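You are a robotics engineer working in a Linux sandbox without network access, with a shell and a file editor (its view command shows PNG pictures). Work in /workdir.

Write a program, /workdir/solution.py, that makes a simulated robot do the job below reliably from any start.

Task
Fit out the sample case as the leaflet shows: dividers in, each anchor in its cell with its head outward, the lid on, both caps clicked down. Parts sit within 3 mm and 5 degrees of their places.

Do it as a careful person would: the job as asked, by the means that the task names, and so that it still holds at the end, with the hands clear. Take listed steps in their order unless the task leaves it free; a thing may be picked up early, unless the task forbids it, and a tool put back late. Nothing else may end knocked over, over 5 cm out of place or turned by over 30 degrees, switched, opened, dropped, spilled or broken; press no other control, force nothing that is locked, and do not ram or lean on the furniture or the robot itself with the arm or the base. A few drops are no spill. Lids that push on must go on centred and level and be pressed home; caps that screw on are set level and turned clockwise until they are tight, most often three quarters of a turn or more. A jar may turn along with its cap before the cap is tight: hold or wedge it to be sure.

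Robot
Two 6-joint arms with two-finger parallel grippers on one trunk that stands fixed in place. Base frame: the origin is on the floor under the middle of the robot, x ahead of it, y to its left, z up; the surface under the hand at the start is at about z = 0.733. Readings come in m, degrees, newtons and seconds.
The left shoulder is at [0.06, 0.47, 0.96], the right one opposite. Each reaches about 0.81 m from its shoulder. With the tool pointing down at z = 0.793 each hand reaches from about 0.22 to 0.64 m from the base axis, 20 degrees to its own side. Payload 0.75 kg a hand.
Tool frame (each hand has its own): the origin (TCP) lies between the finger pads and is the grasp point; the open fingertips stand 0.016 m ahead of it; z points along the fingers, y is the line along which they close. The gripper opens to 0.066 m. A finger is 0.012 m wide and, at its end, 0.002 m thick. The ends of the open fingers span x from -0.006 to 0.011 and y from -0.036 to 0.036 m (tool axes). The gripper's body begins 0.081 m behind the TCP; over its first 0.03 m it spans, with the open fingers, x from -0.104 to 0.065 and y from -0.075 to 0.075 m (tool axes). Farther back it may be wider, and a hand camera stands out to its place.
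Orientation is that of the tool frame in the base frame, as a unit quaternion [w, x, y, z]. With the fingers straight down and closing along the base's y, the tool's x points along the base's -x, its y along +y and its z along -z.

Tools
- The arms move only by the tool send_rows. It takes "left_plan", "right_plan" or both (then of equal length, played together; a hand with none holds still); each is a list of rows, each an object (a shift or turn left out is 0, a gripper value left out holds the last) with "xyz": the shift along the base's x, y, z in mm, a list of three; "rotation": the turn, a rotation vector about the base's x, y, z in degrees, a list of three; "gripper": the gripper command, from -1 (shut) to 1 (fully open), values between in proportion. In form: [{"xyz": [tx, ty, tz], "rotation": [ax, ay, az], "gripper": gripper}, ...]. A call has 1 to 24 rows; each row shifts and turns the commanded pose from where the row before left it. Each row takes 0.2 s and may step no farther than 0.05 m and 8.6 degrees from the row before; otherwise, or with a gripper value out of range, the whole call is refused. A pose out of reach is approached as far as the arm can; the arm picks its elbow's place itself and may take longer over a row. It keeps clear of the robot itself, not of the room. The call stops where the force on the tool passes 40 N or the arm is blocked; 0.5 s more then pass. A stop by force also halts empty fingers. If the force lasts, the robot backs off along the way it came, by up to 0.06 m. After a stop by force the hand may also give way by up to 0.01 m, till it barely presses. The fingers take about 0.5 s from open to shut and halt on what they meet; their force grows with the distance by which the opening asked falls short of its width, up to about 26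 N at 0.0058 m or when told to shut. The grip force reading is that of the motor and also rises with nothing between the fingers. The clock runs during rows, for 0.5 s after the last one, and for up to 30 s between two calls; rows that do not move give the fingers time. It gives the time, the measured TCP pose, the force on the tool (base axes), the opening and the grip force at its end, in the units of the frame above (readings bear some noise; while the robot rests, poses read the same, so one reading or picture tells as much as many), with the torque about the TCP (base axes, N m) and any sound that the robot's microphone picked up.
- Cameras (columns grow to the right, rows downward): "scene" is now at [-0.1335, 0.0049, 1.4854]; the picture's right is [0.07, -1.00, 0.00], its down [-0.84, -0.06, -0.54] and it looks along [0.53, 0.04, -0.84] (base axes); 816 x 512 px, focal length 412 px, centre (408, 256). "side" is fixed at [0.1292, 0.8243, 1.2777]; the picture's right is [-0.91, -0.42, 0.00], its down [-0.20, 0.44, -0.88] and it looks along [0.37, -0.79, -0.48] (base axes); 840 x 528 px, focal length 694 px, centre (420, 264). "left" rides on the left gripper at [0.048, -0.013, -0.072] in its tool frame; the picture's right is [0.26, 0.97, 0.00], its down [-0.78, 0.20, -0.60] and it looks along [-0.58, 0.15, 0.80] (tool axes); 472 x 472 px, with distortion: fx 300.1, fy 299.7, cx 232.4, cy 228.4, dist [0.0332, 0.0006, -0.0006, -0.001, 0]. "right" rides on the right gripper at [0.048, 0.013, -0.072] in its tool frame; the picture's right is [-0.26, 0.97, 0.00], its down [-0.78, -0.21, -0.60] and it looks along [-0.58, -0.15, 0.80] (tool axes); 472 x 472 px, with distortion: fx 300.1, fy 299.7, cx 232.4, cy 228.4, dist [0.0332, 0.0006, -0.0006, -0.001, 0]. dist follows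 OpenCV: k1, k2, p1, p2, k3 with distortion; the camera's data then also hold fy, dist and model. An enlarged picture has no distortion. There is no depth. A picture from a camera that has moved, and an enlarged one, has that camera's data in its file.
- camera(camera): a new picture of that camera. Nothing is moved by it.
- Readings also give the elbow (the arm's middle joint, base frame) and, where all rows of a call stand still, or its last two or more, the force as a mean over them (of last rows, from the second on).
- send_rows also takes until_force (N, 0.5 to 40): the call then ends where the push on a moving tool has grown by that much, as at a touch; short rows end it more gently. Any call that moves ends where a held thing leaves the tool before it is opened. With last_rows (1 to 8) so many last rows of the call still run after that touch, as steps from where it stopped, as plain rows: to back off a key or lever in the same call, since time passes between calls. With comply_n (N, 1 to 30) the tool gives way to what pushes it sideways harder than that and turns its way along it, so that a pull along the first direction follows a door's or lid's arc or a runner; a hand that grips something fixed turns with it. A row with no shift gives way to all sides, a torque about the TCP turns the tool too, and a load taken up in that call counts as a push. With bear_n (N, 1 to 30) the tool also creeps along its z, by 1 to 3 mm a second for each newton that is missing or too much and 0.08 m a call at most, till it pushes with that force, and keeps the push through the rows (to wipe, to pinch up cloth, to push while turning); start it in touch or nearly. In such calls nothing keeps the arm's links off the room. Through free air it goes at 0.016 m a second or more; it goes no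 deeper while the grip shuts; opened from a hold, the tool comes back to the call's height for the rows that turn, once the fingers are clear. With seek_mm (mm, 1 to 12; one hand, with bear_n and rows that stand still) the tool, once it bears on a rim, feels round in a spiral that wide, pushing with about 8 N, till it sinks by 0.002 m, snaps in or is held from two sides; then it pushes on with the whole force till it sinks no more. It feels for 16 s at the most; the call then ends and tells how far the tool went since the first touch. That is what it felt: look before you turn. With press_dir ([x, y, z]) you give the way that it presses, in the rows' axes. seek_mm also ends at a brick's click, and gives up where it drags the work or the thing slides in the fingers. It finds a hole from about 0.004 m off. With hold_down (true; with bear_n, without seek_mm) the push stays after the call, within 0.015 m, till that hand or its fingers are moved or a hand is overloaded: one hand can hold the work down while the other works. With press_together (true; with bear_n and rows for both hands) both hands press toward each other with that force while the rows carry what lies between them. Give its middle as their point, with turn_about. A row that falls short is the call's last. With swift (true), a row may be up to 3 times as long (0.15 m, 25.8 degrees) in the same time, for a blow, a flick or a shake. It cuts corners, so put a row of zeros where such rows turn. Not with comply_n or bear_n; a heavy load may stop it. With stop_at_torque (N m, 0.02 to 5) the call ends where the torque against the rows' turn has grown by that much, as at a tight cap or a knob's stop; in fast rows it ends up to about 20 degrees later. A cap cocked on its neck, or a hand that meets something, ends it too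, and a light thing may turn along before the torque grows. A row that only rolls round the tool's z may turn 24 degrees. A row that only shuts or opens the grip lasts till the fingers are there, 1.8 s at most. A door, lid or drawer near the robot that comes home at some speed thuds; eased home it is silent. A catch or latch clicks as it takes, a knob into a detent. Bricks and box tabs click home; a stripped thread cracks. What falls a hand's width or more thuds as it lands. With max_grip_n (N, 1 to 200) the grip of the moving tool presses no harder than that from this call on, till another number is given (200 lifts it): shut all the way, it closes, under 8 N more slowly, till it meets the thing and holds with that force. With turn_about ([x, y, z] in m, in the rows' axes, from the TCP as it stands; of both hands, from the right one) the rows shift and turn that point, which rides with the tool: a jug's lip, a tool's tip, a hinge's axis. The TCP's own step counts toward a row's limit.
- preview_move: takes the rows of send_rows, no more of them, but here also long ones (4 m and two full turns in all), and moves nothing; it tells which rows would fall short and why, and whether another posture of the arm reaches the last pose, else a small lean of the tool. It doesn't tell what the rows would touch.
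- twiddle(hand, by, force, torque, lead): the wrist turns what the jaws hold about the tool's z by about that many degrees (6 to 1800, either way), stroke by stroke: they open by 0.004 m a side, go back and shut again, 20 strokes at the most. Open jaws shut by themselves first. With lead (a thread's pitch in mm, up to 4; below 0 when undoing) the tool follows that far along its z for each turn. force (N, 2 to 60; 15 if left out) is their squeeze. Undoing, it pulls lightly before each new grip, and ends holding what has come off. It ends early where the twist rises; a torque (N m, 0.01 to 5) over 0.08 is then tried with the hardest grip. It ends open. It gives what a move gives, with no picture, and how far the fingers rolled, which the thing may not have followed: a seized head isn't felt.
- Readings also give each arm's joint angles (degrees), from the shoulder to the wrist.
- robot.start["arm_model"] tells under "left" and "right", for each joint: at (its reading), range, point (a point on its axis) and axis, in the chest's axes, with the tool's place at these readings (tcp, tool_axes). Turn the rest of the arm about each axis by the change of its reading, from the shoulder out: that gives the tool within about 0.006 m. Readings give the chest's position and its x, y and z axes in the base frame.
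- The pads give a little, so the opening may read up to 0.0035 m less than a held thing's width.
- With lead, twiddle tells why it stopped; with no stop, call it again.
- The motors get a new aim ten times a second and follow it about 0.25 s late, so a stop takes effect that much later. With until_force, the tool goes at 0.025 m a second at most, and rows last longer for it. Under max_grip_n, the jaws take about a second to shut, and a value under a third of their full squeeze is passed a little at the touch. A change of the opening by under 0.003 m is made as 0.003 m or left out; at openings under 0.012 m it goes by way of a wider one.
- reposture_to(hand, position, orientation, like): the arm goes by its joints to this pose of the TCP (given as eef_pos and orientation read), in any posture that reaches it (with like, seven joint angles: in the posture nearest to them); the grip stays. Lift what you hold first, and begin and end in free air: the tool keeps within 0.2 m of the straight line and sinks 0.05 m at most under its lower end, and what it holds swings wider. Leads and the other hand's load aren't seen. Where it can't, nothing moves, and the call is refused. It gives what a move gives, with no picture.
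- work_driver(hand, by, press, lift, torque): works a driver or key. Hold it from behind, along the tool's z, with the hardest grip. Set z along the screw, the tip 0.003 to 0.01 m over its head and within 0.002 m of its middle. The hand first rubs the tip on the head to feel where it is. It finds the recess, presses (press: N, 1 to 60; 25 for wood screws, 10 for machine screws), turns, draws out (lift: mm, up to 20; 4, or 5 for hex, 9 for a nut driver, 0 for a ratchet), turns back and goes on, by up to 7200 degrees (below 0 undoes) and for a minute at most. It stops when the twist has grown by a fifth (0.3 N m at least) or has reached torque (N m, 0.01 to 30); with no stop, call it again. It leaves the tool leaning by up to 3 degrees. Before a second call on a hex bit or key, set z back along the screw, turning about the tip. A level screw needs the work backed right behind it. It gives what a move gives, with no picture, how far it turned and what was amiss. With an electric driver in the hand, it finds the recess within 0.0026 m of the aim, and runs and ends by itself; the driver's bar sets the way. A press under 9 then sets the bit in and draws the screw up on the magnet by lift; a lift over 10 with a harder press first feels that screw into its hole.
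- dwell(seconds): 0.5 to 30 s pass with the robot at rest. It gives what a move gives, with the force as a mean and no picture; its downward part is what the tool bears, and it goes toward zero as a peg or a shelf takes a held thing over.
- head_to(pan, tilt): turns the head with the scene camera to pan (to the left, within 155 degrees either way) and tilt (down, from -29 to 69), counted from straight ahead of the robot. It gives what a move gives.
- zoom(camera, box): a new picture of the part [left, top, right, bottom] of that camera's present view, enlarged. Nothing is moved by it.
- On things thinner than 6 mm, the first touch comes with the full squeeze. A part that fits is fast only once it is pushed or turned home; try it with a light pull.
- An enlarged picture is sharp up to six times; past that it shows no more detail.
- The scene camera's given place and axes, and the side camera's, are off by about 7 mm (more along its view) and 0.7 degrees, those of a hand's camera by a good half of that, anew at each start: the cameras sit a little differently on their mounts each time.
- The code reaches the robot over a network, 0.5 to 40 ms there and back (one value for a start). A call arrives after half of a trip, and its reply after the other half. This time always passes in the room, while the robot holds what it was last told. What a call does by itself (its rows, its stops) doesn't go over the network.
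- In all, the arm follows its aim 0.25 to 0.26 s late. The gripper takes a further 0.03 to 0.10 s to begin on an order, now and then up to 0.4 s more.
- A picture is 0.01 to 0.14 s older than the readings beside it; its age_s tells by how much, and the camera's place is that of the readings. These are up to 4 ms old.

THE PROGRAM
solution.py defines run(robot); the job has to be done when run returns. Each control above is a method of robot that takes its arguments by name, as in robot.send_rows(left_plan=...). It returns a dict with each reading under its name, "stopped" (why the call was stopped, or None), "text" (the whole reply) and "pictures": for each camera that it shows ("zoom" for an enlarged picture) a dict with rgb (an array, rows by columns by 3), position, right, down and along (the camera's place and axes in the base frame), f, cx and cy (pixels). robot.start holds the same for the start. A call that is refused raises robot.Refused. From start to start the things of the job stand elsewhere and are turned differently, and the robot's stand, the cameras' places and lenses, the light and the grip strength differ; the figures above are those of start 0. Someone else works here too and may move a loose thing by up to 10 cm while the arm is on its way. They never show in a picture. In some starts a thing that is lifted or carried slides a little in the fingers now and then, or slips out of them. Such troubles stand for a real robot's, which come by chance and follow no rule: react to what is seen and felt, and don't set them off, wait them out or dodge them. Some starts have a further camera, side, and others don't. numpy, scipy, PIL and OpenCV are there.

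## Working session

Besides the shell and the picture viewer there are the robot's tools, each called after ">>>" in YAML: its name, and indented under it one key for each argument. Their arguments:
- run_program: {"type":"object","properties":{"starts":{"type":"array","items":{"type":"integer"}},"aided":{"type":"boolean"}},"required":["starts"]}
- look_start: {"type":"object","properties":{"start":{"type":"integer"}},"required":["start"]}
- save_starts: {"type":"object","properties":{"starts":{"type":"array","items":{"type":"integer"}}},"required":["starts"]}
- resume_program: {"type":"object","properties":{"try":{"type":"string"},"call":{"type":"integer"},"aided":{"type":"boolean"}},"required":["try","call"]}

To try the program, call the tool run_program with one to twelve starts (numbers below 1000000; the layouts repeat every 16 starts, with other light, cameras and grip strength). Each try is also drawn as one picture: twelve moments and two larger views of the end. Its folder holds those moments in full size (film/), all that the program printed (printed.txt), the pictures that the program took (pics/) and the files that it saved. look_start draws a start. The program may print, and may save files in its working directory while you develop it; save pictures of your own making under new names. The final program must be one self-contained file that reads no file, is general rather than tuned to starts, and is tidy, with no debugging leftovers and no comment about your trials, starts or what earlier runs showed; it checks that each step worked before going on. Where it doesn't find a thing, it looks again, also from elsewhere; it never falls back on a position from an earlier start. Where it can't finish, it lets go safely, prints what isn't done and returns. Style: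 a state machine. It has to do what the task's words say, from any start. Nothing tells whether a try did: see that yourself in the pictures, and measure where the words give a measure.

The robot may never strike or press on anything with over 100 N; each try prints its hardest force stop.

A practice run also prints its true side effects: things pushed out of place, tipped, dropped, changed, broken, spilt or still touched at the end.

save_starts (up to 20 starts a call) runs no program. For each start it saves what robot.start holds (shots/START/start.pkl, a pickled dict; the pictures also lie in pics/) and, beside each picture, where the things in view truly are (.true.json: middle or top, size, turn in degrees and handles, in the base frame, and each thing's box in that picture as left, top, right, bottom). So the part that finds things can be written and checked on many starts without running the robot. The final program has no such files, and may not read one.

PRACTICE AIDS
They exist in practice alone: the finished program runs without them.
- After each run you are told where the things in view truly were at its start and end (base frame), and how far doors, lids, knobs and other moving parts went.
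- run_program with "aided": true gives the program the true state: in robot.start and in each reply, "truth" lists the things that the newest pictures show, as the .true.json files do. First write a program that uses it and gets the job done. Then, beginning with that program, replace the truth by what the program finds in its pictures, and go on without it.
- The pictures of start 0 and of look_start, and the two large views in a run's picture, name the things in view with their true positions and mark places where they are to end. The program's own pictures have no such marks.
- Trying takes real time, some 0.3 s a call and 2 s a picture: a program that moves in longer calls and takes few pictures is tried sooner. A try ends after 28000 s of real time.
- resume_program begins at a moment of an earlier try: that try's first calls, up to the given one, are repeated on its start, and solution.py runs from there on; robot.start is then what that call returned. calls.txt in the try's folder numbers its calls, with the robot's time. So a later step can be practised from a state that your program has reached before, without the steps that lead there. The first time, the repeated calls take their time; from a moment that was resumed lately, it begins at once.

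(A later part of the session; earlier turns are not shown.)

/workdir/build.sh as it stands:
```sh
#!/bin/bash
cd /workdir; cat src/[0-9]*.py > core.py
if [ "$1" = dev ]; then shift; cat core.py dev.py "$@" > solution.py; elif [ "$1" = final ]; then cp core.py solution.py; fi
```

```bash
cd /workdir && cat dev.py tmp/common.py tmp/m2.py; cat mock.py; cat ed.py replay.py
```

```text
# ------------------------------------------------------------------------------- development only
import pickle as _pk, time as _time, traceback as _tb, sys as _sys
np.set_printoptions(precision=2, suppress=True, linewidth=220)
U = spread(1, 1, 1, 1, 1, 1)
class Log:
    def __init__(s, robot):
        s.r = robot; s.log = [('start', {}, s.strip(robot.start))]; s.start = robot.start; s.Refused = robot.Refused; s.last = robot.start; s.tag = ''; s.truth = {}; s.note(robot.start)
    def note(s, r):
        T = r.get('truth') or []
        for t in T:
            if 'white' not in t['name']: s.truth[t['name']] = t
        s.whites = [t for t in T if 'white' in t['name']] or getattr(s, 'whites', [])
    def strip(s, r):
        o = {k: v for k, v in r.items() if k != 'pictures'}
        o['pictures'] = {c: {**{k: v for k, v in p.items() if k != 'rgb'}, 'shape': p['rgb'].shape} for c, p in r.get('pictures', {}).items()}
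        return o
    def __getattr__(s, n):
        def f(**k):
            t = _time.time()
            r = getattr(s.r, n)(**k)
            o = s.strip(r); o['wall'] = _time.time() - t; o['tag'] = s.tag
            s.log.append((n, k, o))
            if 'left_eef_pos' in r: s.last = r
            if r.get('pictures'): s.note(r)
            for l in r['text'].split('\n'):
                if 'sound' in l.lower() or 'heard' in l.lower(): say('   SOUND', l)
            if r.get('stopped'): say('   STOPPED', r['stopped'])
            return r
        return f
    def save(s): _pk.dump(s.log, open('log.pkl', 'wb'))
def say(*a): print('%4d %4.0f' % (len(RB.log) - 1, RB.last['time']), *a)
def overlay(fit, name):
    ims = []
    for view in dict.fromkeys(o.view for o in fit.outlines):
        im = np.uint8(np.clip(view.rgb[..., ::-1] * 1.25, 0, 255)).copy()
        for o in fit.outlines:
            if o.view is view:
                for p, m in zip(view.project(apply(o.body.world(), o.points)), o.misfit):
                    cv2.circle(im, (int(p[0] * 8), int(p[1] * 8)), 6, (0, 255, 0) if abs(m) < 1.5 else (255, 0, 255), -1, cv2.LINE_AA, 3)
        ims.append(cv2.copyMakeBorder(im, 0, 512 - len(im), 0, 0, cv2.BORDER_CONSTANT))
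    if ims: cv2.imwrite('o%04d%s.jpg' % (len(RB.log) - 1, name), np.hstack(ims), [cv2.IMWRITE_JPEG_QUALITY, 80])
def tpose(t): return shift(*np.array(t['centre']) * 1000) @ turn(z=t['yaw'] * DEG)
def hook(cls, name, after=None, before=None):
    real = getattr(cls, name)
    def f(self, *a, **k):
        if before: before(self, *a, **k)
        r = real(self, *a, **k)
        if after: after(self, r, *a, **k)
        return r
    setattr(cls, name, f)
def compare(bench):
    if not RB.truth: return
    P = [(a, RB.truth[a.name]) for a in bench.anchors if a.found and a.name in RB.truth]
    A = np.array([a.world()[:2, 3] for a, t in P]) @ [1, 1j]; B = np.array([t['centre'][:2] for a, t in P]) @ [1000, 1000j]
    r = np.sum((A - A.mean()) * np.conj(B - B.mean())); r /= abs(r)
    say('vs truth: mm', np.abs(A - A.mean() - (B - B.mean()) * r).round(1), 'deg', np.array([wrap(yaw_of(a.world()) - np.angle(r) - t['yaw'] * DEG) / DEG for a, t in P]).round(0))
_real_run = globals().get('run')
def run(robot):
    global RB
    RB = Log(robot); t = _time.time(); c = _time.process_time()
    try: (globals().get('main') or _real_run)(RB)
    except Exception: print('CRASH'); _tb.print_exc(file=_sys.stdout)
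    say('END wall %.0f cpu %.0f' % (_time.time() - t, _time.process_time() - c))
    RB.save(); print('\n' * 3 + ' ' * 2500)
def frames_of(b):
    F = {p.name: p for p in b.parts}; F['scene'] = b.camera; F['platform'] = b.platform
    for a in b.arms: F.update({a.side + k: getattr(a, k) for k in ('hand', 'forearm', 'camera', 'grip')}); F.update({a.side + 'f%d' % i: f for i, f in enumerate(a.fingers)})
    return F
def snap(b, *what):
    F = frames_of(b); N = {id(f): n for n, f in F.items()}
    RB.log[-1][2].setdefault('snap', []).append(dict(what=what, frames={n: (f.pose, N.get(id(f.parent)), getattr(f, 'found', None), getattr(f, 'table_tint', None)) for n, f in F.items()},
        arms={a.side: (a.calibration.errors, a.calibration.covariance, a.correction, N.get(id(a.held))) for a in b.arms}, table=b.table))
hook(Bench, 'look', before=lambda s, arm, part=None, *a, **k: snap(s, 'look', arm.side, part and part.name, a, k))

def _look(s,f,arm,part=None):
    say('look',arm.side[0],part.name if part else '',*['%.2f'%v for v in [f.share(p,c) for p in (None,part) for c in (arm.camera,s.camera,s.arms[arm is s.arms[0]].camera)]],'dh',(difference(arm.hand.pose,s._h)/U).round(1),*(('grip',(difference(arm.grip.pose,PINCH)/U).round(1)) if arm.held else ())); overlay(f,'')
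hook(Bench,'look',after=_look,before=lambda s,arm,part=None:setattr(s,'_h',arm.hand.pose))
hook(Arm,'go',after=lambda s,r,*g,**k:say('  go',g[-1][:3,3].round(0),'miss',(difference(s.hand.pose,g[-1])/U).round(1)))
hook(Arm,'set_gap',after=lambda s,r,g:say('  gap',round(g,1),'->',round(s.gap,1),s.drive.reading('finger_force')))
hook(Arm,'press',after=lambda s,r,g:say('  pressed',g,s.hand.pose[:3,3],[(np.array(l[2][s.side+'_eef_pos'])*1000).round(1) for l in RB.log[-3:]],RB.log[-3][2][s.side+'_force']))
def true_in_case(part):
    if not RB.truth: return
    C=tpose(RB.truth['wooden sample case']); C[2,3]=RB.truth['wooden sample case']['foot_top_z'][0]*1000
    T=RB.whites if 'long' in part.name else [RB.truth.get({'cross divider':'red cross divider'}.get(part.name,part.name))]
    if T[0] is None: return
    me=apply(inverse(B.case.world()),part.middle()); L=min((inverse(C)@tpose(t) for t in T),key=lambda L:norm(L[:3,3]-me))
    say('TRUE',part.name,L[:3,3].round(1),round(yaw_of(L)/DEG),'seen',me.round(1),round(yaw_of(inverse(B.case.world())@part.world())/DEG,1))
def begin(rb):
    global B,P,W
    link=Link(rb); arms=[Arm(link,s) for s in ('left','right')]
    for a in arms: a.go(a.park_pose(),gap=66)
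    B=b=Bench(link,arms); b.aim_head(); b.survey(); compare(b); say('missing',[p.name for p in b.parts if not p.found]); P=Planner(b); W=Worker(b,P)
    for a in arms:
        s=a.sign
        for i,G in enumerate([shift(480,s*380,150)@downward(s*90*DEG,20*DEG),shift(380,s*200,140)@downward(np.pi,10*DEG),shift(400,s*120,140)@downward(-s*120*DEG,10*DEG)]):
            W.travel(a,G,30)
            if i==0: a.find_camera()
            try: b.look(a)
            except Setback as e: say(e)
    for a in arms: W.park(a)
    b.survey()
    if np.cos(yaw_of(b.case.pose)-RB.truth['wooden sample case']['yaw']*DEG)<0: b.case.pose=b.case.pose@HALF_TURN
def bring():
    for k in range(3):
        way,bl=P.case_way()
        if len(way)==1: break
        say('WAY',way[0][:2,3],yaw_of(way[0])/DEG,way[-1][:2,3],yaw_of(way[-1])/DEG,[x.name for x in bl])
        for x in bl: say('ASIDE',x.name); W.set_aside(P.aside_plan(x,x.seats,way))
        pl=P.case_plan(way); say('SLIDE',pl.arm.side,pl.grasp.pose[:3,3],len(pl.target)); W.slide_case(pl); say('CASE off',difference(B.case.pose,pl.target[-1])/U)
used=[]
def fit(x):
    seats=[s for s in x.seats if not any(norm(s[:3,3]-u)<1 for u in used)]; pl=P.seat_plan(x,seats)
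    if not pl: say('NO PLAN',x.name); return
    say('SEAT',x.name,pl.arm.side); W.seat(pl); used.append(pl.target[:3,3]); true_in_case(x); return pl

def seat(self,plan):
    arm,part=plan.arm,plan.part; self.take(plan); self.travel(arm,self.aim(plan,part.entry+12))
    def off(): return (apply(inverse(B.case.world())@part.world(),part.ends())-apply(plan.target,part.ends())).round(1).ravel()
    if isinstance(part,Anchor):
        k=B.anchors.index(part); self.hover(plan,36,(2,12))
        for h in (12,8,4,0) if k%5<2 else ():
            arm.go(self.aim(plan,h),pace=4,free=False); B.look(arm,part); say('X depth',h,off())
        if k%5<2: arm.go(raised(arm.hand.pose,4),pace=4,free=False); B.look(arm,part)
        else: self.hover(plan,11,(.9,1.2))
        say('X before',off()); true_in_case(part)
    else:
        self.thread(plan); B.look(arm,part); say('X home',off())
        for f in (5,) if not isinstance(part,Cap) else (6,12,18,24,30):
            arm.press(f); B.look(arm,part); say('X pressed',f,off())
    self.let_go(plan,arm.gap+part.slack)
    try: B.look(arm,part)
    except Setback as e: say('X',e)
hook(Worker,'height',after=lambda s,r,p:say('X height',round(r,1)))
Worker.seat=seat
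def main(rb):
    begin(rb); bring()
    for x in B.dividers+B.anchors+[B.lid]+B.caps: fit(x)
    for a in B.arms: W.park(a)
    B.close_up(B.case.corners(10))
"""kinematic stand-in for the robot (no contact physics): python3 mock.py LAYOUT ; output in tmp/mock<LAYOUT>/"""
import pickle, sys, os, numpy as np, cv2
import core as C; from core import *
import data, viz
class Mock:
    class Refused(Exception): pass
    def __init__(s,n):
        s.rng=np.random.default_rng(n); n%=16; s.start=st=pickle.load(open(f'/workdir/shots/{n}/start.pkl','rb')); L,s.table,cam=pickle.load(open('/workdir/tmp/layouts.pkl','rb'))[n]
        log,P=data.load(f'/workdir/runs/00{7+n//8}_start{n}'); s.full=P[0]['pic']; B,s.z0=viz.truth_bodies(P[0]['truth']); s.cam=cam; s.t=0; s.on_move=None
        s.b=b=Bench(None,[]); T={x.name:x.pose for x in B}
        for p in b.parts: p.pose=L.get(p.name,T.get(p.name)); p.found=True
        if np.cos(yaw_of(b.case.pose)-yaw_of(T['wooden sample case']))<0: b.case.pose=b.case.pose@HALF_TURN
        s.extra=[Body('pl',platform_shape(),shift(z=-s.z0)),Body('label',Shape([(RED,box((-60,60),(-96.7,-96),(8,28)))]),parent=b.case)]
        s.A={}
        class Lk: robot=s; readings=st
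        for side in ('left','right'):
            d=Drive(Lk,side); e=s.rng.normal(size=15)*Calibration.PRIOR*.9; e[6:12]=[0,0,733-s.z0,0,0,0]
            m=inverse(d.pose())@given_pose(st['pictures'][side])
            s.A[side]=dict(d=d,q=d.joints(),cmd=d.command,true=d.chain.adjusted(e),gap=66.,want=66.,held=None,m=m,mt=m@shift(*s.rng.normal(size=3)*3),hand=Body('h',palm_shape()))
            s.A[side]['hand'].pose=s.A[side]['true'].forward(d.joints())[0]
    def read(s,stopped=None,text=''):
        r=dict(time=s.t,stopped=stopped,text=text,pictures={})
        for k,a in s.A.items():
            P=a['d'].chain.forward(a['q'])[0]; w=wrist_of(P); sh=a['d'].chain.shoulder
            r.update({k+'_eef_pos':P[:3,3]/1000,k+'_orientation':np.roll(Rotation.from_matrix(P[:3,:3]).as_quat(),1),k+'_joint angles':np.insert(a['q']/DEG,2,0),k+'_finger_gap':a['gap']/1000,k+'_finger_force':20,k+'_force':np.zeros(3),k+'_elbow':((w+sh)/2+UP*np.sqrt(max(0,303**2-norm(w-sh)**2/4)))/1000})
        return r
    def head_to(s,**k): return s.read()
    def dwell(s,seconds): s.t+=seconds; return s.read()
    def release(s,a):
        p=a['held']; a['held']=None; W=p.world(); c=s.b.case; L=inverse(c.world())@W; flat=shift(*W[:2,3])@turn(z=yaw_of(W))
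        if p is c: p.place(flat); return
        seat=min(p.seats,key=lambda t:norm(difference(t,L)/spread(1,1,3,9,9,9 if not isinstance(p,Cap) else 1e5)))
        if norm((seat-L)[:2,3])<4.5:
            p.parent=c; p.pose=shift(*(L-seat)[:2,3])@seat if isinstance(p,Anchor) else seat
        else: p.place(flat@(p.lies[0] if not isinstance(p,Divider) else shift(z=1.5)@turn(x=np.pi/2)))
    def send_rows(s,left_plan=None,right_plan=None,**o):
        for side,rows in (('left',left_plan),('right',right_plan)):
            a=s.A[side]; d=a['d']; assert rows is None or 1<=len(rows)<=24
            for r in rows or []:
                st=np.r_[r.get('xyz',[0,0,0]),np.array(r.get('rotation',[0,0,0]))*DEG]; assert norm(st[:3])<=50 and norm(st[3:])<=8.6*DEG and abs(r.get('gripper',0))<=1; s.t+=.2
                if st.any():
                    a['cmd']=moved(a['cmd'],st); qc=d.chain.solve(a['cmd'])
                    if d.chain.stretch(a['cmd'])>606 or np.any(qc<d.chain.limits[:,0]) or np.any(qc>d.chain.limits[:,1]):
                        print('MOCK reach',side,qc/DEG,d.chain.stretch(a['cmd'])); a['cmd']=d.command_for(a['q']); return s.read(text='out of reach')
                    qc=2*qc-d.chain.refine(d.command_for(qc),qc); a['q']=np.clip(a['q'],qc-d.FRICTION,qc+d.FRICTION); a['hand'].pose=a['true'].forward(a['q'])[0]
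                    pts=np.vstack([apply(a['hand'].pose@shift(y=k*a['gap']/2),FW[k]) for k in (-1,1)]+[apply(a['hand'].pose,PW)])
                    for b in s.b.parts+s.extra[:1]+[x['hand'] for x in s.A.values() if x is not a]:
                        if b is not a['held'] and b.shape.distance(apply(inverse(b.world()),pts),1)<-1.2 and getattr(s,'hit',0)!=(b,int(s.t/10)): s.hit=(b,int(s.t/10)); print('MOCK hit',side,b.name)
                    if s.on_move and s.on_move(s,a): return s.read('the held thing left the tool')
                if 'gripper' in r:
                    w=33*(r['gripper']+1)
                    if a['held'] and w>a['gap']: s.release(a)
                    if not a['held'] and w<a['gap']:
                        ys=np.arange(-a['gap']/2,a['gap']/2,.5); line=apply(a['hand'].pose,[[5.4,y,13] for y in ys])
                        for b in s.b.parts:
                            if b.shape.distance(apply(inverse(b.world()),line),1)<0:
                                ins=np.array([b.shape.distance(apply(inverse(b.world()),[p]),1)<0 for p in line]); b.place(b.world(),a['hand']); b.pose=shift(y=-ys[ins].mean())@b.pose; a['held']=b; a['gap']=ins.sum()*.5-.5; break
                    if not a['held']: a['gap']=w
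        s.t+=.5; return s.read()
    def zoom(s,camera,box):
        F=s.full if camera=='scene' else s.start['pictures'][camera]; h,w=s.start['pictures'][camera]['rgb'].shape[:2]; k=w/(box[2]-box[0]); o=dict(F,f=F['f']*k,cx=(F['cx']-box[0])*k,cy=(F['cy']-box[1])*k); pose=s.cam
        B=s.b.parts+s.extra
        for side,a in s.A.items():
            B=B+[Body('f',FS[k],shift(y=k*a['gap']/2),a['hand']) for k in (-1,1)]+[a['hand']]*(side!=camera)
            if side==camera:
                G=a['d'].chain.forward(a['q'])[0]@a['m']; o.update(position=G[:3,3]/1000,right=G[:3,0],down=G[:3,1],along=G[:3,2]); pose=a['hand'].pose@a['mt']
        v=View.__new__(View); v.camera=Frame(pose); v.f=o['f']; v.centre=np.array([o['cx'],o['cy']])-.5
        rays=v.rays(np.dstack(np.indices((h,w))[::-1]).reshape(-1,2)).reshape(h,w,3); R=rays@pose[:3,:3].T; X=pose[:3,3]-R*pose[2,3]/np.minimum(R[...,2:],-1e-3)
        col=np.where(grown(s.table,8)[cells_of(X)]+((X[...,0]<280)&(abs(X[...,1])<550)&(X[...,0]>190))>0,TABLE,UNKNOWN); dep=np.full((h,w),np.inf)
        for b in B:
            l=inverse(b.world())@pose; px=v.project(apply(b.world(),b.shape.points)); x0,y0=np.clip(px.min(0),0,[w,h]).astype(int); x1,y1=np.clip(px.max(0)+2,0,[w,h]).astype(int)
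            if x1>x0 and y1>y0:
                d,c=[q.reshape(y1-y0,x1-x0) for q in b.shape.hit(l[:3,3],rays[y0:y1,x0:x1].reshape(-1,3)@l[:3,:3].T)]; m=d<dep[y0:y1,x0:x1]; dep[y0:y1,x0:x1][m]=d[m]; col[y0:y1,x0:x1][m]=c[m]
        t=np.vstack([PALETTE[:,:3],PALETTE[BLACK,:3]])+[-.1,-.1,np.log(130)]; e=np.exp(np.c_[t[:,0],0*t[:,0],t[:,1]]); rgb=e/e.mean(1,keepdims=True)*np.exp(t[:,2:])-8
        o['rgb']=np.uint8(np.clip(cv2.GaussianBlur(rgb.astype(np.float32)[col],(0,0),.7),0,255))
        T=[dict(name={'case':'wooden sample case','cross divider':'red cross divider'}.get(p.name,'white long divider' if 'long' in p.name else p.name),centre=(p.middle()+UP*s.z0)/1000,yaw=yaw_of(p.world())/DEG,foot_top_z=[s.z0/1000,0]) for p in [s.b.case]+s.b.dividers+s.b.anchors]
        return dict(pictures={'zoom':o},text='',truth=T)
FS={k:finger_shape(k,BLACK) for k in (-1,1)}; FW={k:FS[k].wireframe(6) for k in FS}; PW=palm_shape().wireframe(15)
if __name__=='__main__':
    import solution
    n=int(sys.argv[1]); m=Mock(n); d=f'/workdir/tmp/mock{n}'; os.system(f'rm -rf {d}; mkdir -p {d}'); os.chdir(d)
    if len(sys.argv)>2: exec(open('/workdir/'+sys.argv[2]).read())
    solution.run(m)
def sub(p,*pairs):
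    import glob
    if p.isdigit(): p=glob.glob('/workdir/src/%s_*.py'%p)[0]
    s=open(p).read()
    for a,b in zip(pairs[::2],pairs[1::2]):
        if isinstance(a,tuple):
            i=s.index(a[0]); j=s.index(a[1],i+1) if a[1] else len(s); s=s[:i]+b+s[j:]
        else:
            assert s.count(a)>=1,('NOT FOUND',a)
            s=s.replace(a,b)
    open(p,'w').write(s)
"""Replay(run).at(i): bench as it was before the look whose last picture is log entry i"""
from core import *; import core, data, pickle, copy
exec(open('/workdir/dev.py').read().split('def tpose')[0]); exec('def frames_of' + open('/workdir/dev.py').read().split('def frames_of')[1].split('def snap')[0])
class Replay:
    class Refused(Exception): pass
    def __init__(s, run):
        s.log, P = data.load(run); s.P = {o['i']: o for o in P}; s.start = dict(s.log[0][2]); s.start['pictures'] = {c: dict(p, rgb=np.zeros(p['shape'])) for c, p in s.start['pictures'].items()}
        s.snaps = {i: o['snap'][-1] for i, (n, k, o) in enumerate(s.log) if 'snap' in o}; s.i = 0
        s.link = Link(s); s.b = b = Bench(s.link, [Arm(s.link, k) for k in ('left', 'right')]); b.aim_head()
    def head_to(s, **k): return s.start
    def zoom(s, camera, box):
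        s.i = min(i for i in s.P if i > s.i and s.P[i]['cam'] == camera); return dict(pictures={'zoom': data.pic(s.P[s.i])})
    def at(s, i):
        s.i = i = max(k for k in s.snaps if k < i); S = s.snaps[i]; F = frames_of(s.b); s.link.readings = s.P[min(k for k in s.P if k > i)]['last']
        for n, (pose, par, found, tint) in S['frames'].items(): F[n].pose, F[n].parent, F[n].found, F[n].table_tint = pose, F.get(par), found, tint
        for a in s.b.arms:
            c = a.calibration; c.errors, c.covariance, a.correction, h = S['arms'][a.side]; a.held = F.get(h); c.chain = c.given.adjusted(c.errors); c.sightings = []
        s.b.table = S['table']; w = S['what']; s.what = w
        if w[0] == 'look': s.arm, s.part = s.b.arms[w[1] == 'right'], F.get(w[2])
        return s.b
    def look(s, i): s.at(i); return s.b.look(s.arm, s.part, *s.what[3], **s.what[4])
```

```bash
cd /workdir && ./build.sh dev tmp/common.py tmp/m2.py && python3 -c "import solution"
```

```text
(no output)
```

>>> run_program:
  starts: [3,1,5,6]
  aided: true

```text
start 3: the program ran to its end; ended at 243 s after 180 calls; force stops 0; side effects: none; picture: runs/020_start3/film.png
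truly, at the start (base frame, m): wooden sample case middle [0.529, -0.036, 0.762], turned -91.0 degrees; red cross divider middle [0.327, -0.387, 0.76], turned -67.0 degrees; white long divider middle [0.351, -0.377, 0.76], turned -67.0 degrees; white long divider middle [0.375, -0.366, 0.76], turned -67.0 degrees; white long divider middle [0.399, -0.356, 0.76], turned -67.0 degrees; white long divider middle [0.423, -0.346, 0.76], turned -67.0 degrees; gold countersunk anchor middle [0.501, 0.344, 0.746], turned 91.0 degrees; gold stud anchor middle [0.378, 0.142, 0.747], turned 68.0 degrees; gold dome anchor middle [0.646, 0.213, 0.747], turned -100.0 degrees; gold hook anchor middle [0.442, 0.227, 0.748], turned 95.0 degrees; gold eye anchor middle [0.323, 0.352, 0.748], turned 92.0 degrees; silver countersunk anchor middle [0.374, 0.327, 0.746], turned -79.0 degrees; silver stud anchor middle [0.59, 0.207, 0.747], turned 94.0 degrees; silver dome anchor middle [0.297, 0.166, 0.747], turned -90.0 degrees; silver hook anchor middle [0.529, 0.227, 0.748], turned -76.0 degrees; silver eye anchor middle [0.433, 0.346, 0.748], turned 102.0 degrees
truly, at the end (base frame, m): wooden sample case middle [0.365, -0.05, 0.762], turned -92.0 degrees; red cross divider middle [0.327, -0.387, 0.76], turned -67.0 degrees; white long divider middle [0.351, -0.377, 0.76], turned -67.0 degrees; white long divider middle [0.375, -0.366, 0.76], turned -67.0 degrees; white long divider middle [0.399, -0.356, 0.76], turned -67.0 degrees; white long divider middle [0.423, -0.346, 0.76], turned -67.0 degrees; gold countersunk anchor middle [0.501, 0.344, 0.746], turned 91.0 degrees; gold stud anchor middle [0.343, 0.245, 0.747], turned 158.0 degrees; gold dome anchor middle [0.646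, 0.213, 0.747], turned -100.0 degrees; gold hook anchor middle [0.442, 0.227, 0.748], turned 95.0 degrees; gold eye anchor middle [0.323, 0.352, 0.748], turned 92.0 degrees; silver countersunk anchor middle [0.374, 0.327, 0.746], turned -79.0 degrees; silver stud anchor middle [0.59, 0.207, 0.747], turned 94.0 degrees; silver dome anchor middle [0.361, 0.444, 0.747], turned 180.0 degrees; silver hook anchor middle [0.529, 0.227, 0.748], turned -76.0 degrees; silver eye anchor middle [0.433, 0.346, 0.748], turned 102.0 degrees

start 1: the program ran to its end; ended at 1067 s after 835 calls; force stops 0; side effects: sc lid is still touched; picture: runs/020_start1/film.png
truly, at the start (base frame, m): wooden sample case middle [0.553, 0.057, 0.75], turned -91.0 degrees; red cross divider middle [0.339, -0.237, 0.748], turned -105.0 degrees; white long divider middle [0.365, -0.244, 0.748], turned -105.0 degrees; white long divider middle [0.39, -0.251, 0.748], turned -105.0 degrees; white long divider middle [0.415, -0.258, 0.748], turned -105.0 degrees; white long divider middle [0.44, -0.264, 0.748], turned -105.0 degrees; gold countersunk anchor middle [0.544, 0.451, 0.734], turned 94.0 degrees; gold stud anchor middle [0.404, 0.188, 0.735], turned 90.0 degrees; gold dome anchor middle [0.692, 0.425, 0.735], turned -109.0 degrees; gold hook anchor middle [0.481, 0.267, 0.736], turned 96.0 degrees; gold eye anchor middle [0.342, 0.422, 0.736], turned 122.0 degrees; silver countersunk anchor middle [0.422, 0.405, 0.734], turned -94.0 degrees; silver stud anchor middle [0.638, 0.288, 0.735], turned 106.0 degrees; silver dome anchor middle [0.341, 0.236, 0.735], turned -73.0 degrees; silver hook anchor middle [0.572, 0.309, 0.736], turned -93.0 degrees;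 silver eye anchor middle [0.486, 0.453, 0.736], turned 106.0 degrees
truly, at the end (base frame, m): wooden sample case middle [0.34, 0.025, 0.75], turned -91.0 degrees; red cross divider middle [0.34, 0.025, 0.745], turned 179.0 degrees; white long divider middle [0.286, 0.026, 0.745], turned -91.0 degrees; white long divider middle [0.321, 0.025, 0.745], turned -91.0 degrees; white long divider middle [0.357, 0.025, 0.745], turned -91.0 degrees; white long divider middle [0.394, 0.025, 0.745], turned -91.0 degrees; gold countersunk anchor middle [0.268, 0.082, 0.741], turned 127.0 degrees; gold stud anchor middle [0.305, 0.082, 0.741], turned 141.0 degrees; gold dome anchor middle [0.342, 0.081, 0.742], turned 9.0 degrees; gold hook anchor middle [0.371, 0.079, 0.742], turned 7.0 degrees; gold eye anchor middle [0.414, 0.08, 0.742], turned 80.0 degrees; silver countersunk anchor middle [0.27, -0.03, 0.741], turned -170.0 degrees; silver stud anchor middle [0.3, -0.03, 0.741], turned -5.0 degrees; silver dome anchor middle [0.34, -0.03, 0.742], turned -157.0 degrees; silver hook anchor middle [0.378, -0.032, 0.742], turned -160.0 degrees; silver eye anchor middle [0.407, -0.03, 0.742], turned -9.0 degrees

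start 5: the program ran to its end; ended at 147 s after 108 calls; force stops 0; side effects: none; picture: runs/020_start5/film.png
truly, at the start (base frame, m): wooden sample case middle [0.495, 0.01, 0.753], turned -89.0 degrees; red cross divider middle [0.309, -0.305, 0.752], turned -87.0 degrees; white long divider middle [0.335, -0.304, 0.752], turned -87.0 degrees; white long divider middle [0.361, -0.303, 0.752], turned -87.0 degrees; white long divider middle [0.387, -0.301, 0.752], turned -87.0 degrees; white long divider middle [0.413, -0.3, 0.752], turned -87.0 degrees; gold countersunk anchor middle [0.537, 0.35, 0.738], turned 99.0 degrees; gold stud anchor middle [0.402, 0.216, 0.738], turned 81.0 degrees; gold dome anchor middle [0.587, 0.365, 0.738], turned -90.0 degrees; gold hook anchor middle [0.475, 0.229, 0.739], turned 89.0 degrees; gold eye anchor middle [0.33, 0.405, 0.739], turned 89.0 degrees; silver countersunk anchor middle [0.419, 0.413, 0.738], turned -92.0 degrees; silver stud anchor middle [0.581, 0.219, 0.738], turned 98.0 degrees; silver dome anchor middle [0.347, 0.147, 0.738], turned -87.0 degrees; silver hook anchor middle [0.527, 0.234, 0.739], turned -90.0 degrees; silver eye anchor middle [0.47, 0.364, 0.739], turned 87.0 degrees
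truly, at the end (base frame, m): wooden sample case middle [0.495, 0.01, 0.753], turned -89.0 degrees; red cross divider middle [0.309, -0.305, 0.752], turned -87.0 degrees; white long divider middle [0.335, -0.304, 0.752], turned -87.0 degrees; white long divider middle [0.361, -0.303, 0.752], turned -87.0 degrees; white long divider middle [0.387, -0.301, 0.752], turned -87.0 degrees; white long divider middle [0.413, -0.3, 0.752], turned -87.0 degrees; gold countersunk anchor middle [0.537, 0.35, 0.738], turned 99.0 degrees; gold stud anchor middle [0.382, 0.262, 0.738], turned 141.0 degrees; gold dome anchor middle [0.587, 0.365, 0.738], turned -90.0 degrees; gold hook anchor middle [0.475, 0.229, 0.739], turned 89.0 degrees; gold eye anchor middle [0.33, 0.405, 0.739], turned 89.0 degrees; silver countersunk anchor middle [0.419, 0.413, 0.738], turned -92.0 degrees; silver stud anchor middle [0.581, 0.219, 0.738], turned 98.0 degrees; silver dome anchor middle [0.292, 0.273, 0.738], turned -87.0 degrees; silver hook anchor middle [0.527, 0.234, 0.739], turned -90.0 degrees; silver eye anchor middle [0.47, 0.364, 0.739], turned 87.0 degrees

start 6: the program ran to its end; ended at 933 s after 754 calls; force stops 0; side effects: sc lid is still touched; picture: runs/020_start6/film.png
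truly, at the start (base frame, m): wooden sample case middle [0.491, 0.087, 0.747], turned -74.0 degrees; red cross divider middle [0.297, -0.243, 0.745], turned -86.0 degrees; white long divider middle [0.323, -0.242, 0.745], turned -86.0 degrees; white long divider middle [0.349, -0.24, 0.745], turned -86.0 degrees; white long divider middle [0.375, -0.238, 0.745], turned -86.0 degrees; white long divider middle [0.401, -0.236, 0.745], turned -86.0 degrees; gold countersunk anchor middle [0.452, 0.466, 0.731], turned 100.0 degrees; gold stud anchor middle [0.341, 0.303, 0.732], turned 68.0 degrees; gold dome anchor middle [0.58, 0.409, 0.732], turned -84.0 degrees; gold hook anchor middle [0.411, 0.308, 0.733], turned 97.0 degrees; gold eye anchor middle [0.249, 0.415, 0.733], turned 99.0 degrees; silver countersunk anchor middle [0.319, 0.457, 0.731], turned -82.0 degrees; silver stud anchor middle [0.539, 0.31, 0.732], turned 95.0 degrees; silver dome anchor middle [0.267, 0.291, 0.732], turned -87.0 degrees; silver hook anchor middle [0.468, 0.338, 0.733], turned -75.0 degrees; silver eye anchor middle [0.376, 0.429, 0.733], turned 88.0 degrees
truly, at the end (base frame, m): wooden sample case middle [0.354, 0.027, 0.747], turned -85.0 degrees; red cross divider middle [0.354, 0.027, 0.742], turned -175.0 degrees; white long divider middle [0.3, 0.023, 0.742], turned -85.0 degrees; white long divider middle [0.336, 0.025, 0.742], turned -85.0 degrees; white long divider middle [0.371, 0.029, 0.742], turned -85.0 degrees; white long divider middle [0.408, 0.032, 0.742], turned -85.0 degrees; gold countersunk anchor middle [0.278, 0.076, 0.738], turned 86.0 degrees; gold stud anchor middle [0.315, 0.08, 0.738], turned 163.0 degrees; gold dome anchor middle [0.352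, 0.082, 0.738], turned 163.0 degrees; gold hook anchor middle [0.381, 0.084, 0.739], turned 17.0 degrees; gold eye anchor middle [0.249, 0.415, 0.733], turned 99.0 degrees; silver countersunk anchor middle [0.287, -0.034, 0.737], turned -85.0 degrees; silver stud anchor middle [0.323, -0.031, 0.738], turned -79.0 degrees; silver dome anchor middle [0.362, -0.028, 0.739], turned -83.0 degrees; silver hook anchor middle [0.398, -0.023, 0.739], turned -155.0 degrees; silver eye anchor middle [0.43, -0.021, 0.739], turned -84.0 degrees
```

```bash
cd /workdir && for s in 3 5; do echo == $s; grep -v '^\s*$' runs/020_start$s/printed.txt | tail -32 | cut -c1-200; done
```

```text
== 3
 178  243   go [436.  44.  67.] miss [-0.2 -0.8  1.5 -0.3 -0.3 -0.2]
CRASH
Traceback (most recent call last):
  File "solution.py", line 1777, in run
    try: (globals().get('main') or _real_run)(RB)
         ~~~~~~~~~~~~~~~~~~~~~~~~~~~~~~~~~~~~^^^^
  File "solution.py", line 1852, in main
    begin(rb); bring()
               ~~~~~^^
  File "solution.py", line 1825, in bring
    pl=P.case_plan(way); say('SLIDE',pl.arm.side,pl.grasp.pose[:3,3],len(pl.target)); W.slide_case(pl); say('CASE off',difference(B.case.pose,pl.target[-1])/U)
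                                                                                      ~~~~~~~~~~~~^^^^
  File "solution.py", line 1701, in slide_case
    self.grip(plan)
    ~~~~~~~~~^^^^^^
  File "solution.py", line 1632, in grip
    self.line_up(arm, part, above(24), lambda: FINGERTIPS, (2.5, 12))
    ~~~~~~~~~~~~^^^^^^^^^^^^^^^^^^^^^^^^^^^^^^^^^^^^^^^^^^^^^^^^^^^^^
  File "solution.py", line 1619, in line_up
    self.bench.look(arm, part)
    ~~~~~~~~~~~~~~~^^^^^^^^^^^
  File "solution.py", line 1763, in f
    r = real(self, *a, **k)
  File "solution.py", line 1763, in f
    r = real(self, *a, **k)
  File "solution.py", line 1388, in look
    self.follow(self.case, views[1])
    ~~~~~~~~~~~^^^^^^^^^^^^^^^^^^^^^
  File "solution.py", line 1377, in follow
    raise Setback(f"the {part.name} is not where it was")
<run_path>.Setback: the case is not where it was
 180  243 END wall 238 cpu 36
== 5
 106  146   go [294.  35.  55.] miss [ 0.3  0.6  0.5  0.3 -0.   0.1]
CRASH
Traceback (most recent call last):
  File "solution.py", line 1777, in run
    try: (globals().get('main') or _real_run)(RB)
         ~~~~~~~~~~~~~~~~~~~~~~~~~~~~~~~~~~~~^^^^
  File "solution.py", line 1852, in main
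    begin(rb); bring()
               ~~~~~^^
  File "solution.py", line 1824, in bring
    for x in bl: say('ASIDE',x.name); W.set_aside(P.aside_plan(x,x.seats,way))
                                      ~~~~~~~~~~~^^^^^^^^^^^^^^^^^^^^^^^^^^^^^
  File "solution.py", line 1682, in set_aside
    self.take(plan)
    ~~~~~~~~~^^^^^^
  File "solution.py", line 1640, in take
    self.grip(plan)
    ~~~~~~~~~^^^^^^
  File "solution.py", line 1632, in grip
    self.line_up(arm, part, above(24), lambda: FINGERTIPS, (2.5, 12))
    ~~~~~~~~~~~~^^^^^^^^^^^^^^^^^^^^^^^^^^^^^^^^^^^^^^^^^^^^^^^^^^^^^
  File "solution.py", line 1619, in line_up
    self.bench.look(arm, part)
    ~~~~~~~~~~~~~~~^^^^^^^^^^^
  File "solution.py", line 1763, in f
    r = real(self, *a, **k)
  File "solution.py", line 1763, in f
    r = real(self, *a, **k)
  File "solution.py", line 1405, in look
    raise Setback(f"the {part.name} is not where it was")
<run_path>.Setback: the first cap is not where it was
 108  146 END wall 143 cpu 29
```

```bash
cd /workdir && grep -E ' X |TRUE|SOUND|pressed|SEAT|CRASH|Setback|STOPPED|END|NO PLAN' runs/020_start1/printed.txt | cut -c1-220
```

```text
 189  254 SEAT cross divider right
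 217  310 X height 26.3
 221  313 X height 21.2
 225  316 X home [-0.6 -0.   1.1  0.1 -0.  -0.1]
 228  321   pressed 5 [301.49  29.96  36.48] [array([306.2,  21.2, 760.3]), array([306. ,  21.3, 760.2]), array([306. ,  21. , 760.3])] [-1.2, -3.5, 7.2]
 231  321 X pressed 5 [-1.  -0.2  1.1  0.3 -0.2  0. ]
 236  326 TRUE cross divider [ 0.  0. 20.] -90 seen [ 0.2 -0.2 20.5] -90.0
 236  326 SEAT long divider 1 right
 260  356 X height 26.0
 264  359 X height 19.3
 268  362 X home [ 0.1 -0.1  1.   0.1  0.8 -0.9]
 271  368   pressed 5 [291.11  15.72  38.94] [array([292.4,   5. , 760.8]), array([292. ,   4.8, 761. ]), array([292.4,   5.3, 761.3])] [-2.8, -6.0, 7.4]
 274  368 X pressed 5 [ 0.1 -0.3  1.2  0.1  0.7 -0.8]
 279  372 TRUE long divider 1 [ -1.1 -53.   20. ] 0 seen [ -0.  -53.8  20.5] -0.0
 279  372 SEAT long divider 2 right
 302  405 X height 26.1
 306  408 X height 19.9
 310  412 X home [ 0.9  0.2 -0.   0.9  0.   0.1]
 313  417   pressed 5 [326.68   3.66  36.79] [array([327.8,  -2.7, 760.3]), array([327.3,  -2.9, 760.6]), array([327.4,  -2.8, 760.6])] [2.8, 5.5, 10.0]
 316  417 X pressed 5 [ 1.1 -0.3  0.   1.1 -0.2  0.7]
 321  422 TRUE long divider 2 [  0.3 -17.   20. ] 0 seen [  0.4 -17.8  20.5] 0.0
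 321  422 SEAT long divider 3 right
 343  448 X height 27.6
 347  452 X height 21.2
 351  456 X home [ 0.   0.7  0.4  0.  -0.1 -0.1]
 354  461   pressed 5 [362.49   3.08  37.39] [array([363.3,  -3.5, 760. ]), array([363.1,  -3.4, 759.9]), array([362.9,  -3.8, 760.6])] [-5.7, -11.8, 8.0]
 357  461 X pressed 5 [ 0.8  0.4 -0.1  0.8 -0.3  0.9]
 362  467 TRUE long divider 3 [-0.3 18.  20. ] 0 seen [ 0.2 18.3 20.5] -0.2
 362  467 SEAT long divider 4 right
 386  495 X height 28.1
 390  498 X height 24.0
 394  503 X home [-0.4  0.6 -0.1 -0.4  0.5  0.6]
 397  508   pressed 5 [399.5    0.67  33.49] [array([397.3,  -5.8, 756.2]), array([397.2,  -5.7, 756.2]), array([397.2,  -5.4, 756.5])] [-3.2, -1.9, 7.9]
 400  508 X pressed 5 [-0.6  0.3  0.7 -0.6  0.5 -0.3]
 405  513 TRUE long divider 4 [-0.9 54.  20. ] 0 seen [-0.4 54.4 20.5] 0.0
 405  513 SEAT gold eye anchor left
 436  562 X depth 12 [-3.  -2.9  9.8 -2.9 -2.8 10.3]
 440  566 X depth 8 [-0.5  0.4  9.2 -0.5  0.5  8.9]
 444  569 X depth 4 [-0.7 -0.1  4.5 -0.7  0.2  4.3]
 448  572 X depth 0 [-0.5 -0.1  4.4 -0.5  0.   4.1]
 452  576 X before [-1.1 -0.7  5.3 -1.1 -0.3  5.5]
 452  576 TRUE gold eye anchor [-56.2  71.   22. ] 173 seen [-56.2  71.5  22.5] 179.7
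 457  581 TRUE gold eye anchor [-56.3  72.   17. ] 178 seen [-55.7  72.3  17.1] 177.5
 457  581 SEAT gold hook anchor left
 478  606 X depth 12 [-1.5 -0.2 13.5 -1.5 -0.2 13.4]
 482  610 X depth 8 [-0.8  0.6  9.2 -0.8  0.6  9.2]
 486  613 X depth 4 [-1.7  0.   4.3 -1.7  0.   3.9]
 490  616 X depth 0 [0.7 0.2 4.1 0.6 0.4 3.4]
 494  620 X before [0.9 0.2 6.  0.8 0.3 5.5]
 494  620 TRUE gold hook anchor [-54.6  35.1  22. ] 168 seen [-54.1  35.5  22.8] 179.9
 499  625 TRUE gold hook anchor [-54.6  36.1  17. ] 180 seen [-54.   35.5  17.1] 180.0
 499  625 SEAT gold dome anchor left
 538  681 X before [-0.6 -0.1 11.  -0.6 -0.5 10.8]
 538  681 TRUE gold dome anchor [-56.   0.  27.] 97 seen [-56.1  -0.3  27.1] -179.8
 543  685 TRUE gold dome anchor [-55.   1.  17.] 97 seen [-56.1   0.4  16.2] -179.9
 543  685 SEAT gold stud anchor left
 568  720 X before [-0.5  0.4 10.1 -0.5 -0.1 10.9]
 568  720 TRUE gold stud anchor [-56. -35.  26.] 176 seen [-56.  -35.8  26.6] -179.7
 573  725 TRUE gold stud anchor [-56. -35.  16.] 179 seen [-56.1 -35.6  16.4] -179.7
 573  725 SEAT gold countersunk anchor left
 607  768 X before [-0.2 -0.5 11.7 -0.2 -0.6 12. ]
 607  768 TRUE gold countersunk anchor [-56. -73.  28.] -166 seen [-55.7 -72.5  27.4] -179.9
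 612  773 TRUE gold countersunk anchor [-56. -72.  16.] -144 seen [-55.9 -71.7  15.6] -179.9
 612  773 SEAT silver eye anchor left
 631  804 X depth 12 [-1.8 -2.2  9.7 -1.7 -1.8  8.6]
 635  808 X depth 8 [-0.2 -0.1  9.8 -0.1 -0.2  9.5]
 639  812 X depth 4 [-0.  -0.2  5.3  0.  -0.2  5. ]
 643  816 X depth 0 [0.3 0.2 5.1 0.3 0.1 5.1]
 647  819 X before [-0.7 -0.2  6.6 -0.7 -0.5  5.8]
 647  819 TRUE silver eye anchor [56. 71. 23.] 23 seen [54.3 71.6 23.3] -0.2
 652  825 TRUE silver eye anchor [56. 74. 17.] 2 seen [53.6 74.  17.1] 2.5
 652  825 SEAT silver hook anchor left
 673  855 X depth 12 [-0.2 -0.9 12.3 -0.2 -0.5 12. ]
 677  859 X depth 8 [-0.4 -0.4  8.6 -0.4 -0.2  8.6]
 681  863 X depth 4 [0.7 0.1 6.  0.6 0.2 6.3]
 685  867 X depth 0 [0.7 0.2 5.8 0.7 0.4 5.8]
 689  871 X before [0.9 1.1 9.  1.  1.5 8.2]
 689  871 TRUE silver hook anchor [57. 37. 26.] -2 seen [55.9 38.  25.6] 0.2
 694  876 TRUE silver hook anchor [57. 35. 17.] 1 seen [56.4 36.5 17.5] 2.1
 694  876 SEAT silver dome anchor left
 725  914 X before [-0.3 -0.4 11.5 -0.3 -0.5 11.5]
 725  914 TRUE silver dome anchor [55. -1. 28.] 3 seen [55.2 -0.4 27.7] -0.1
 730  920 TRUE silver dome anchor [55. -1. 16.] 0 seen [55.2 -0.5 16.2] 0.0
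 730  920 SEAT silver stud anchor left
 770  975 X before [ 0.4  0.6 10.4  0.4  0.8 10.5]
 770  975 TRUE silver stud anchor [ 56. -36.  26.] 83 seen [ 55.9 -35.3  26.5] 0.1
 775  981 TRUE silver stud anchor [ 55. -40.  16.] 85 seen [ 55.7 -39.3  16.1] -1.3
 775  981 SEAT silver countersunk anchor left
 808 1027 X before [ 0.2 -0.6 11.1  0.2 -0.6 11.1]
 808 1027 TRUE silver countersunk anchor [ 55. -74.  28.] -14 seen [ 55.7 -72.6  26.6] -0.0
 813 1032 TRUE silver countersunk anchor [ 56.2 -69.   16. ] -79 seen [ 56.3 -69.2  15.6] 1.4
 813 1032 SEAT lid right
CRASH
    say('SEAT',x.name,pl.arm.side); W.seat(pl); used.append(pl.target[:3,3]); true_in_case(x); return pl
    raise Setback(f"the {part.name} is not where it was")
<run_path>.Setback: the case is not where it was
 835 1067 END wall 1229 cpu 243
```

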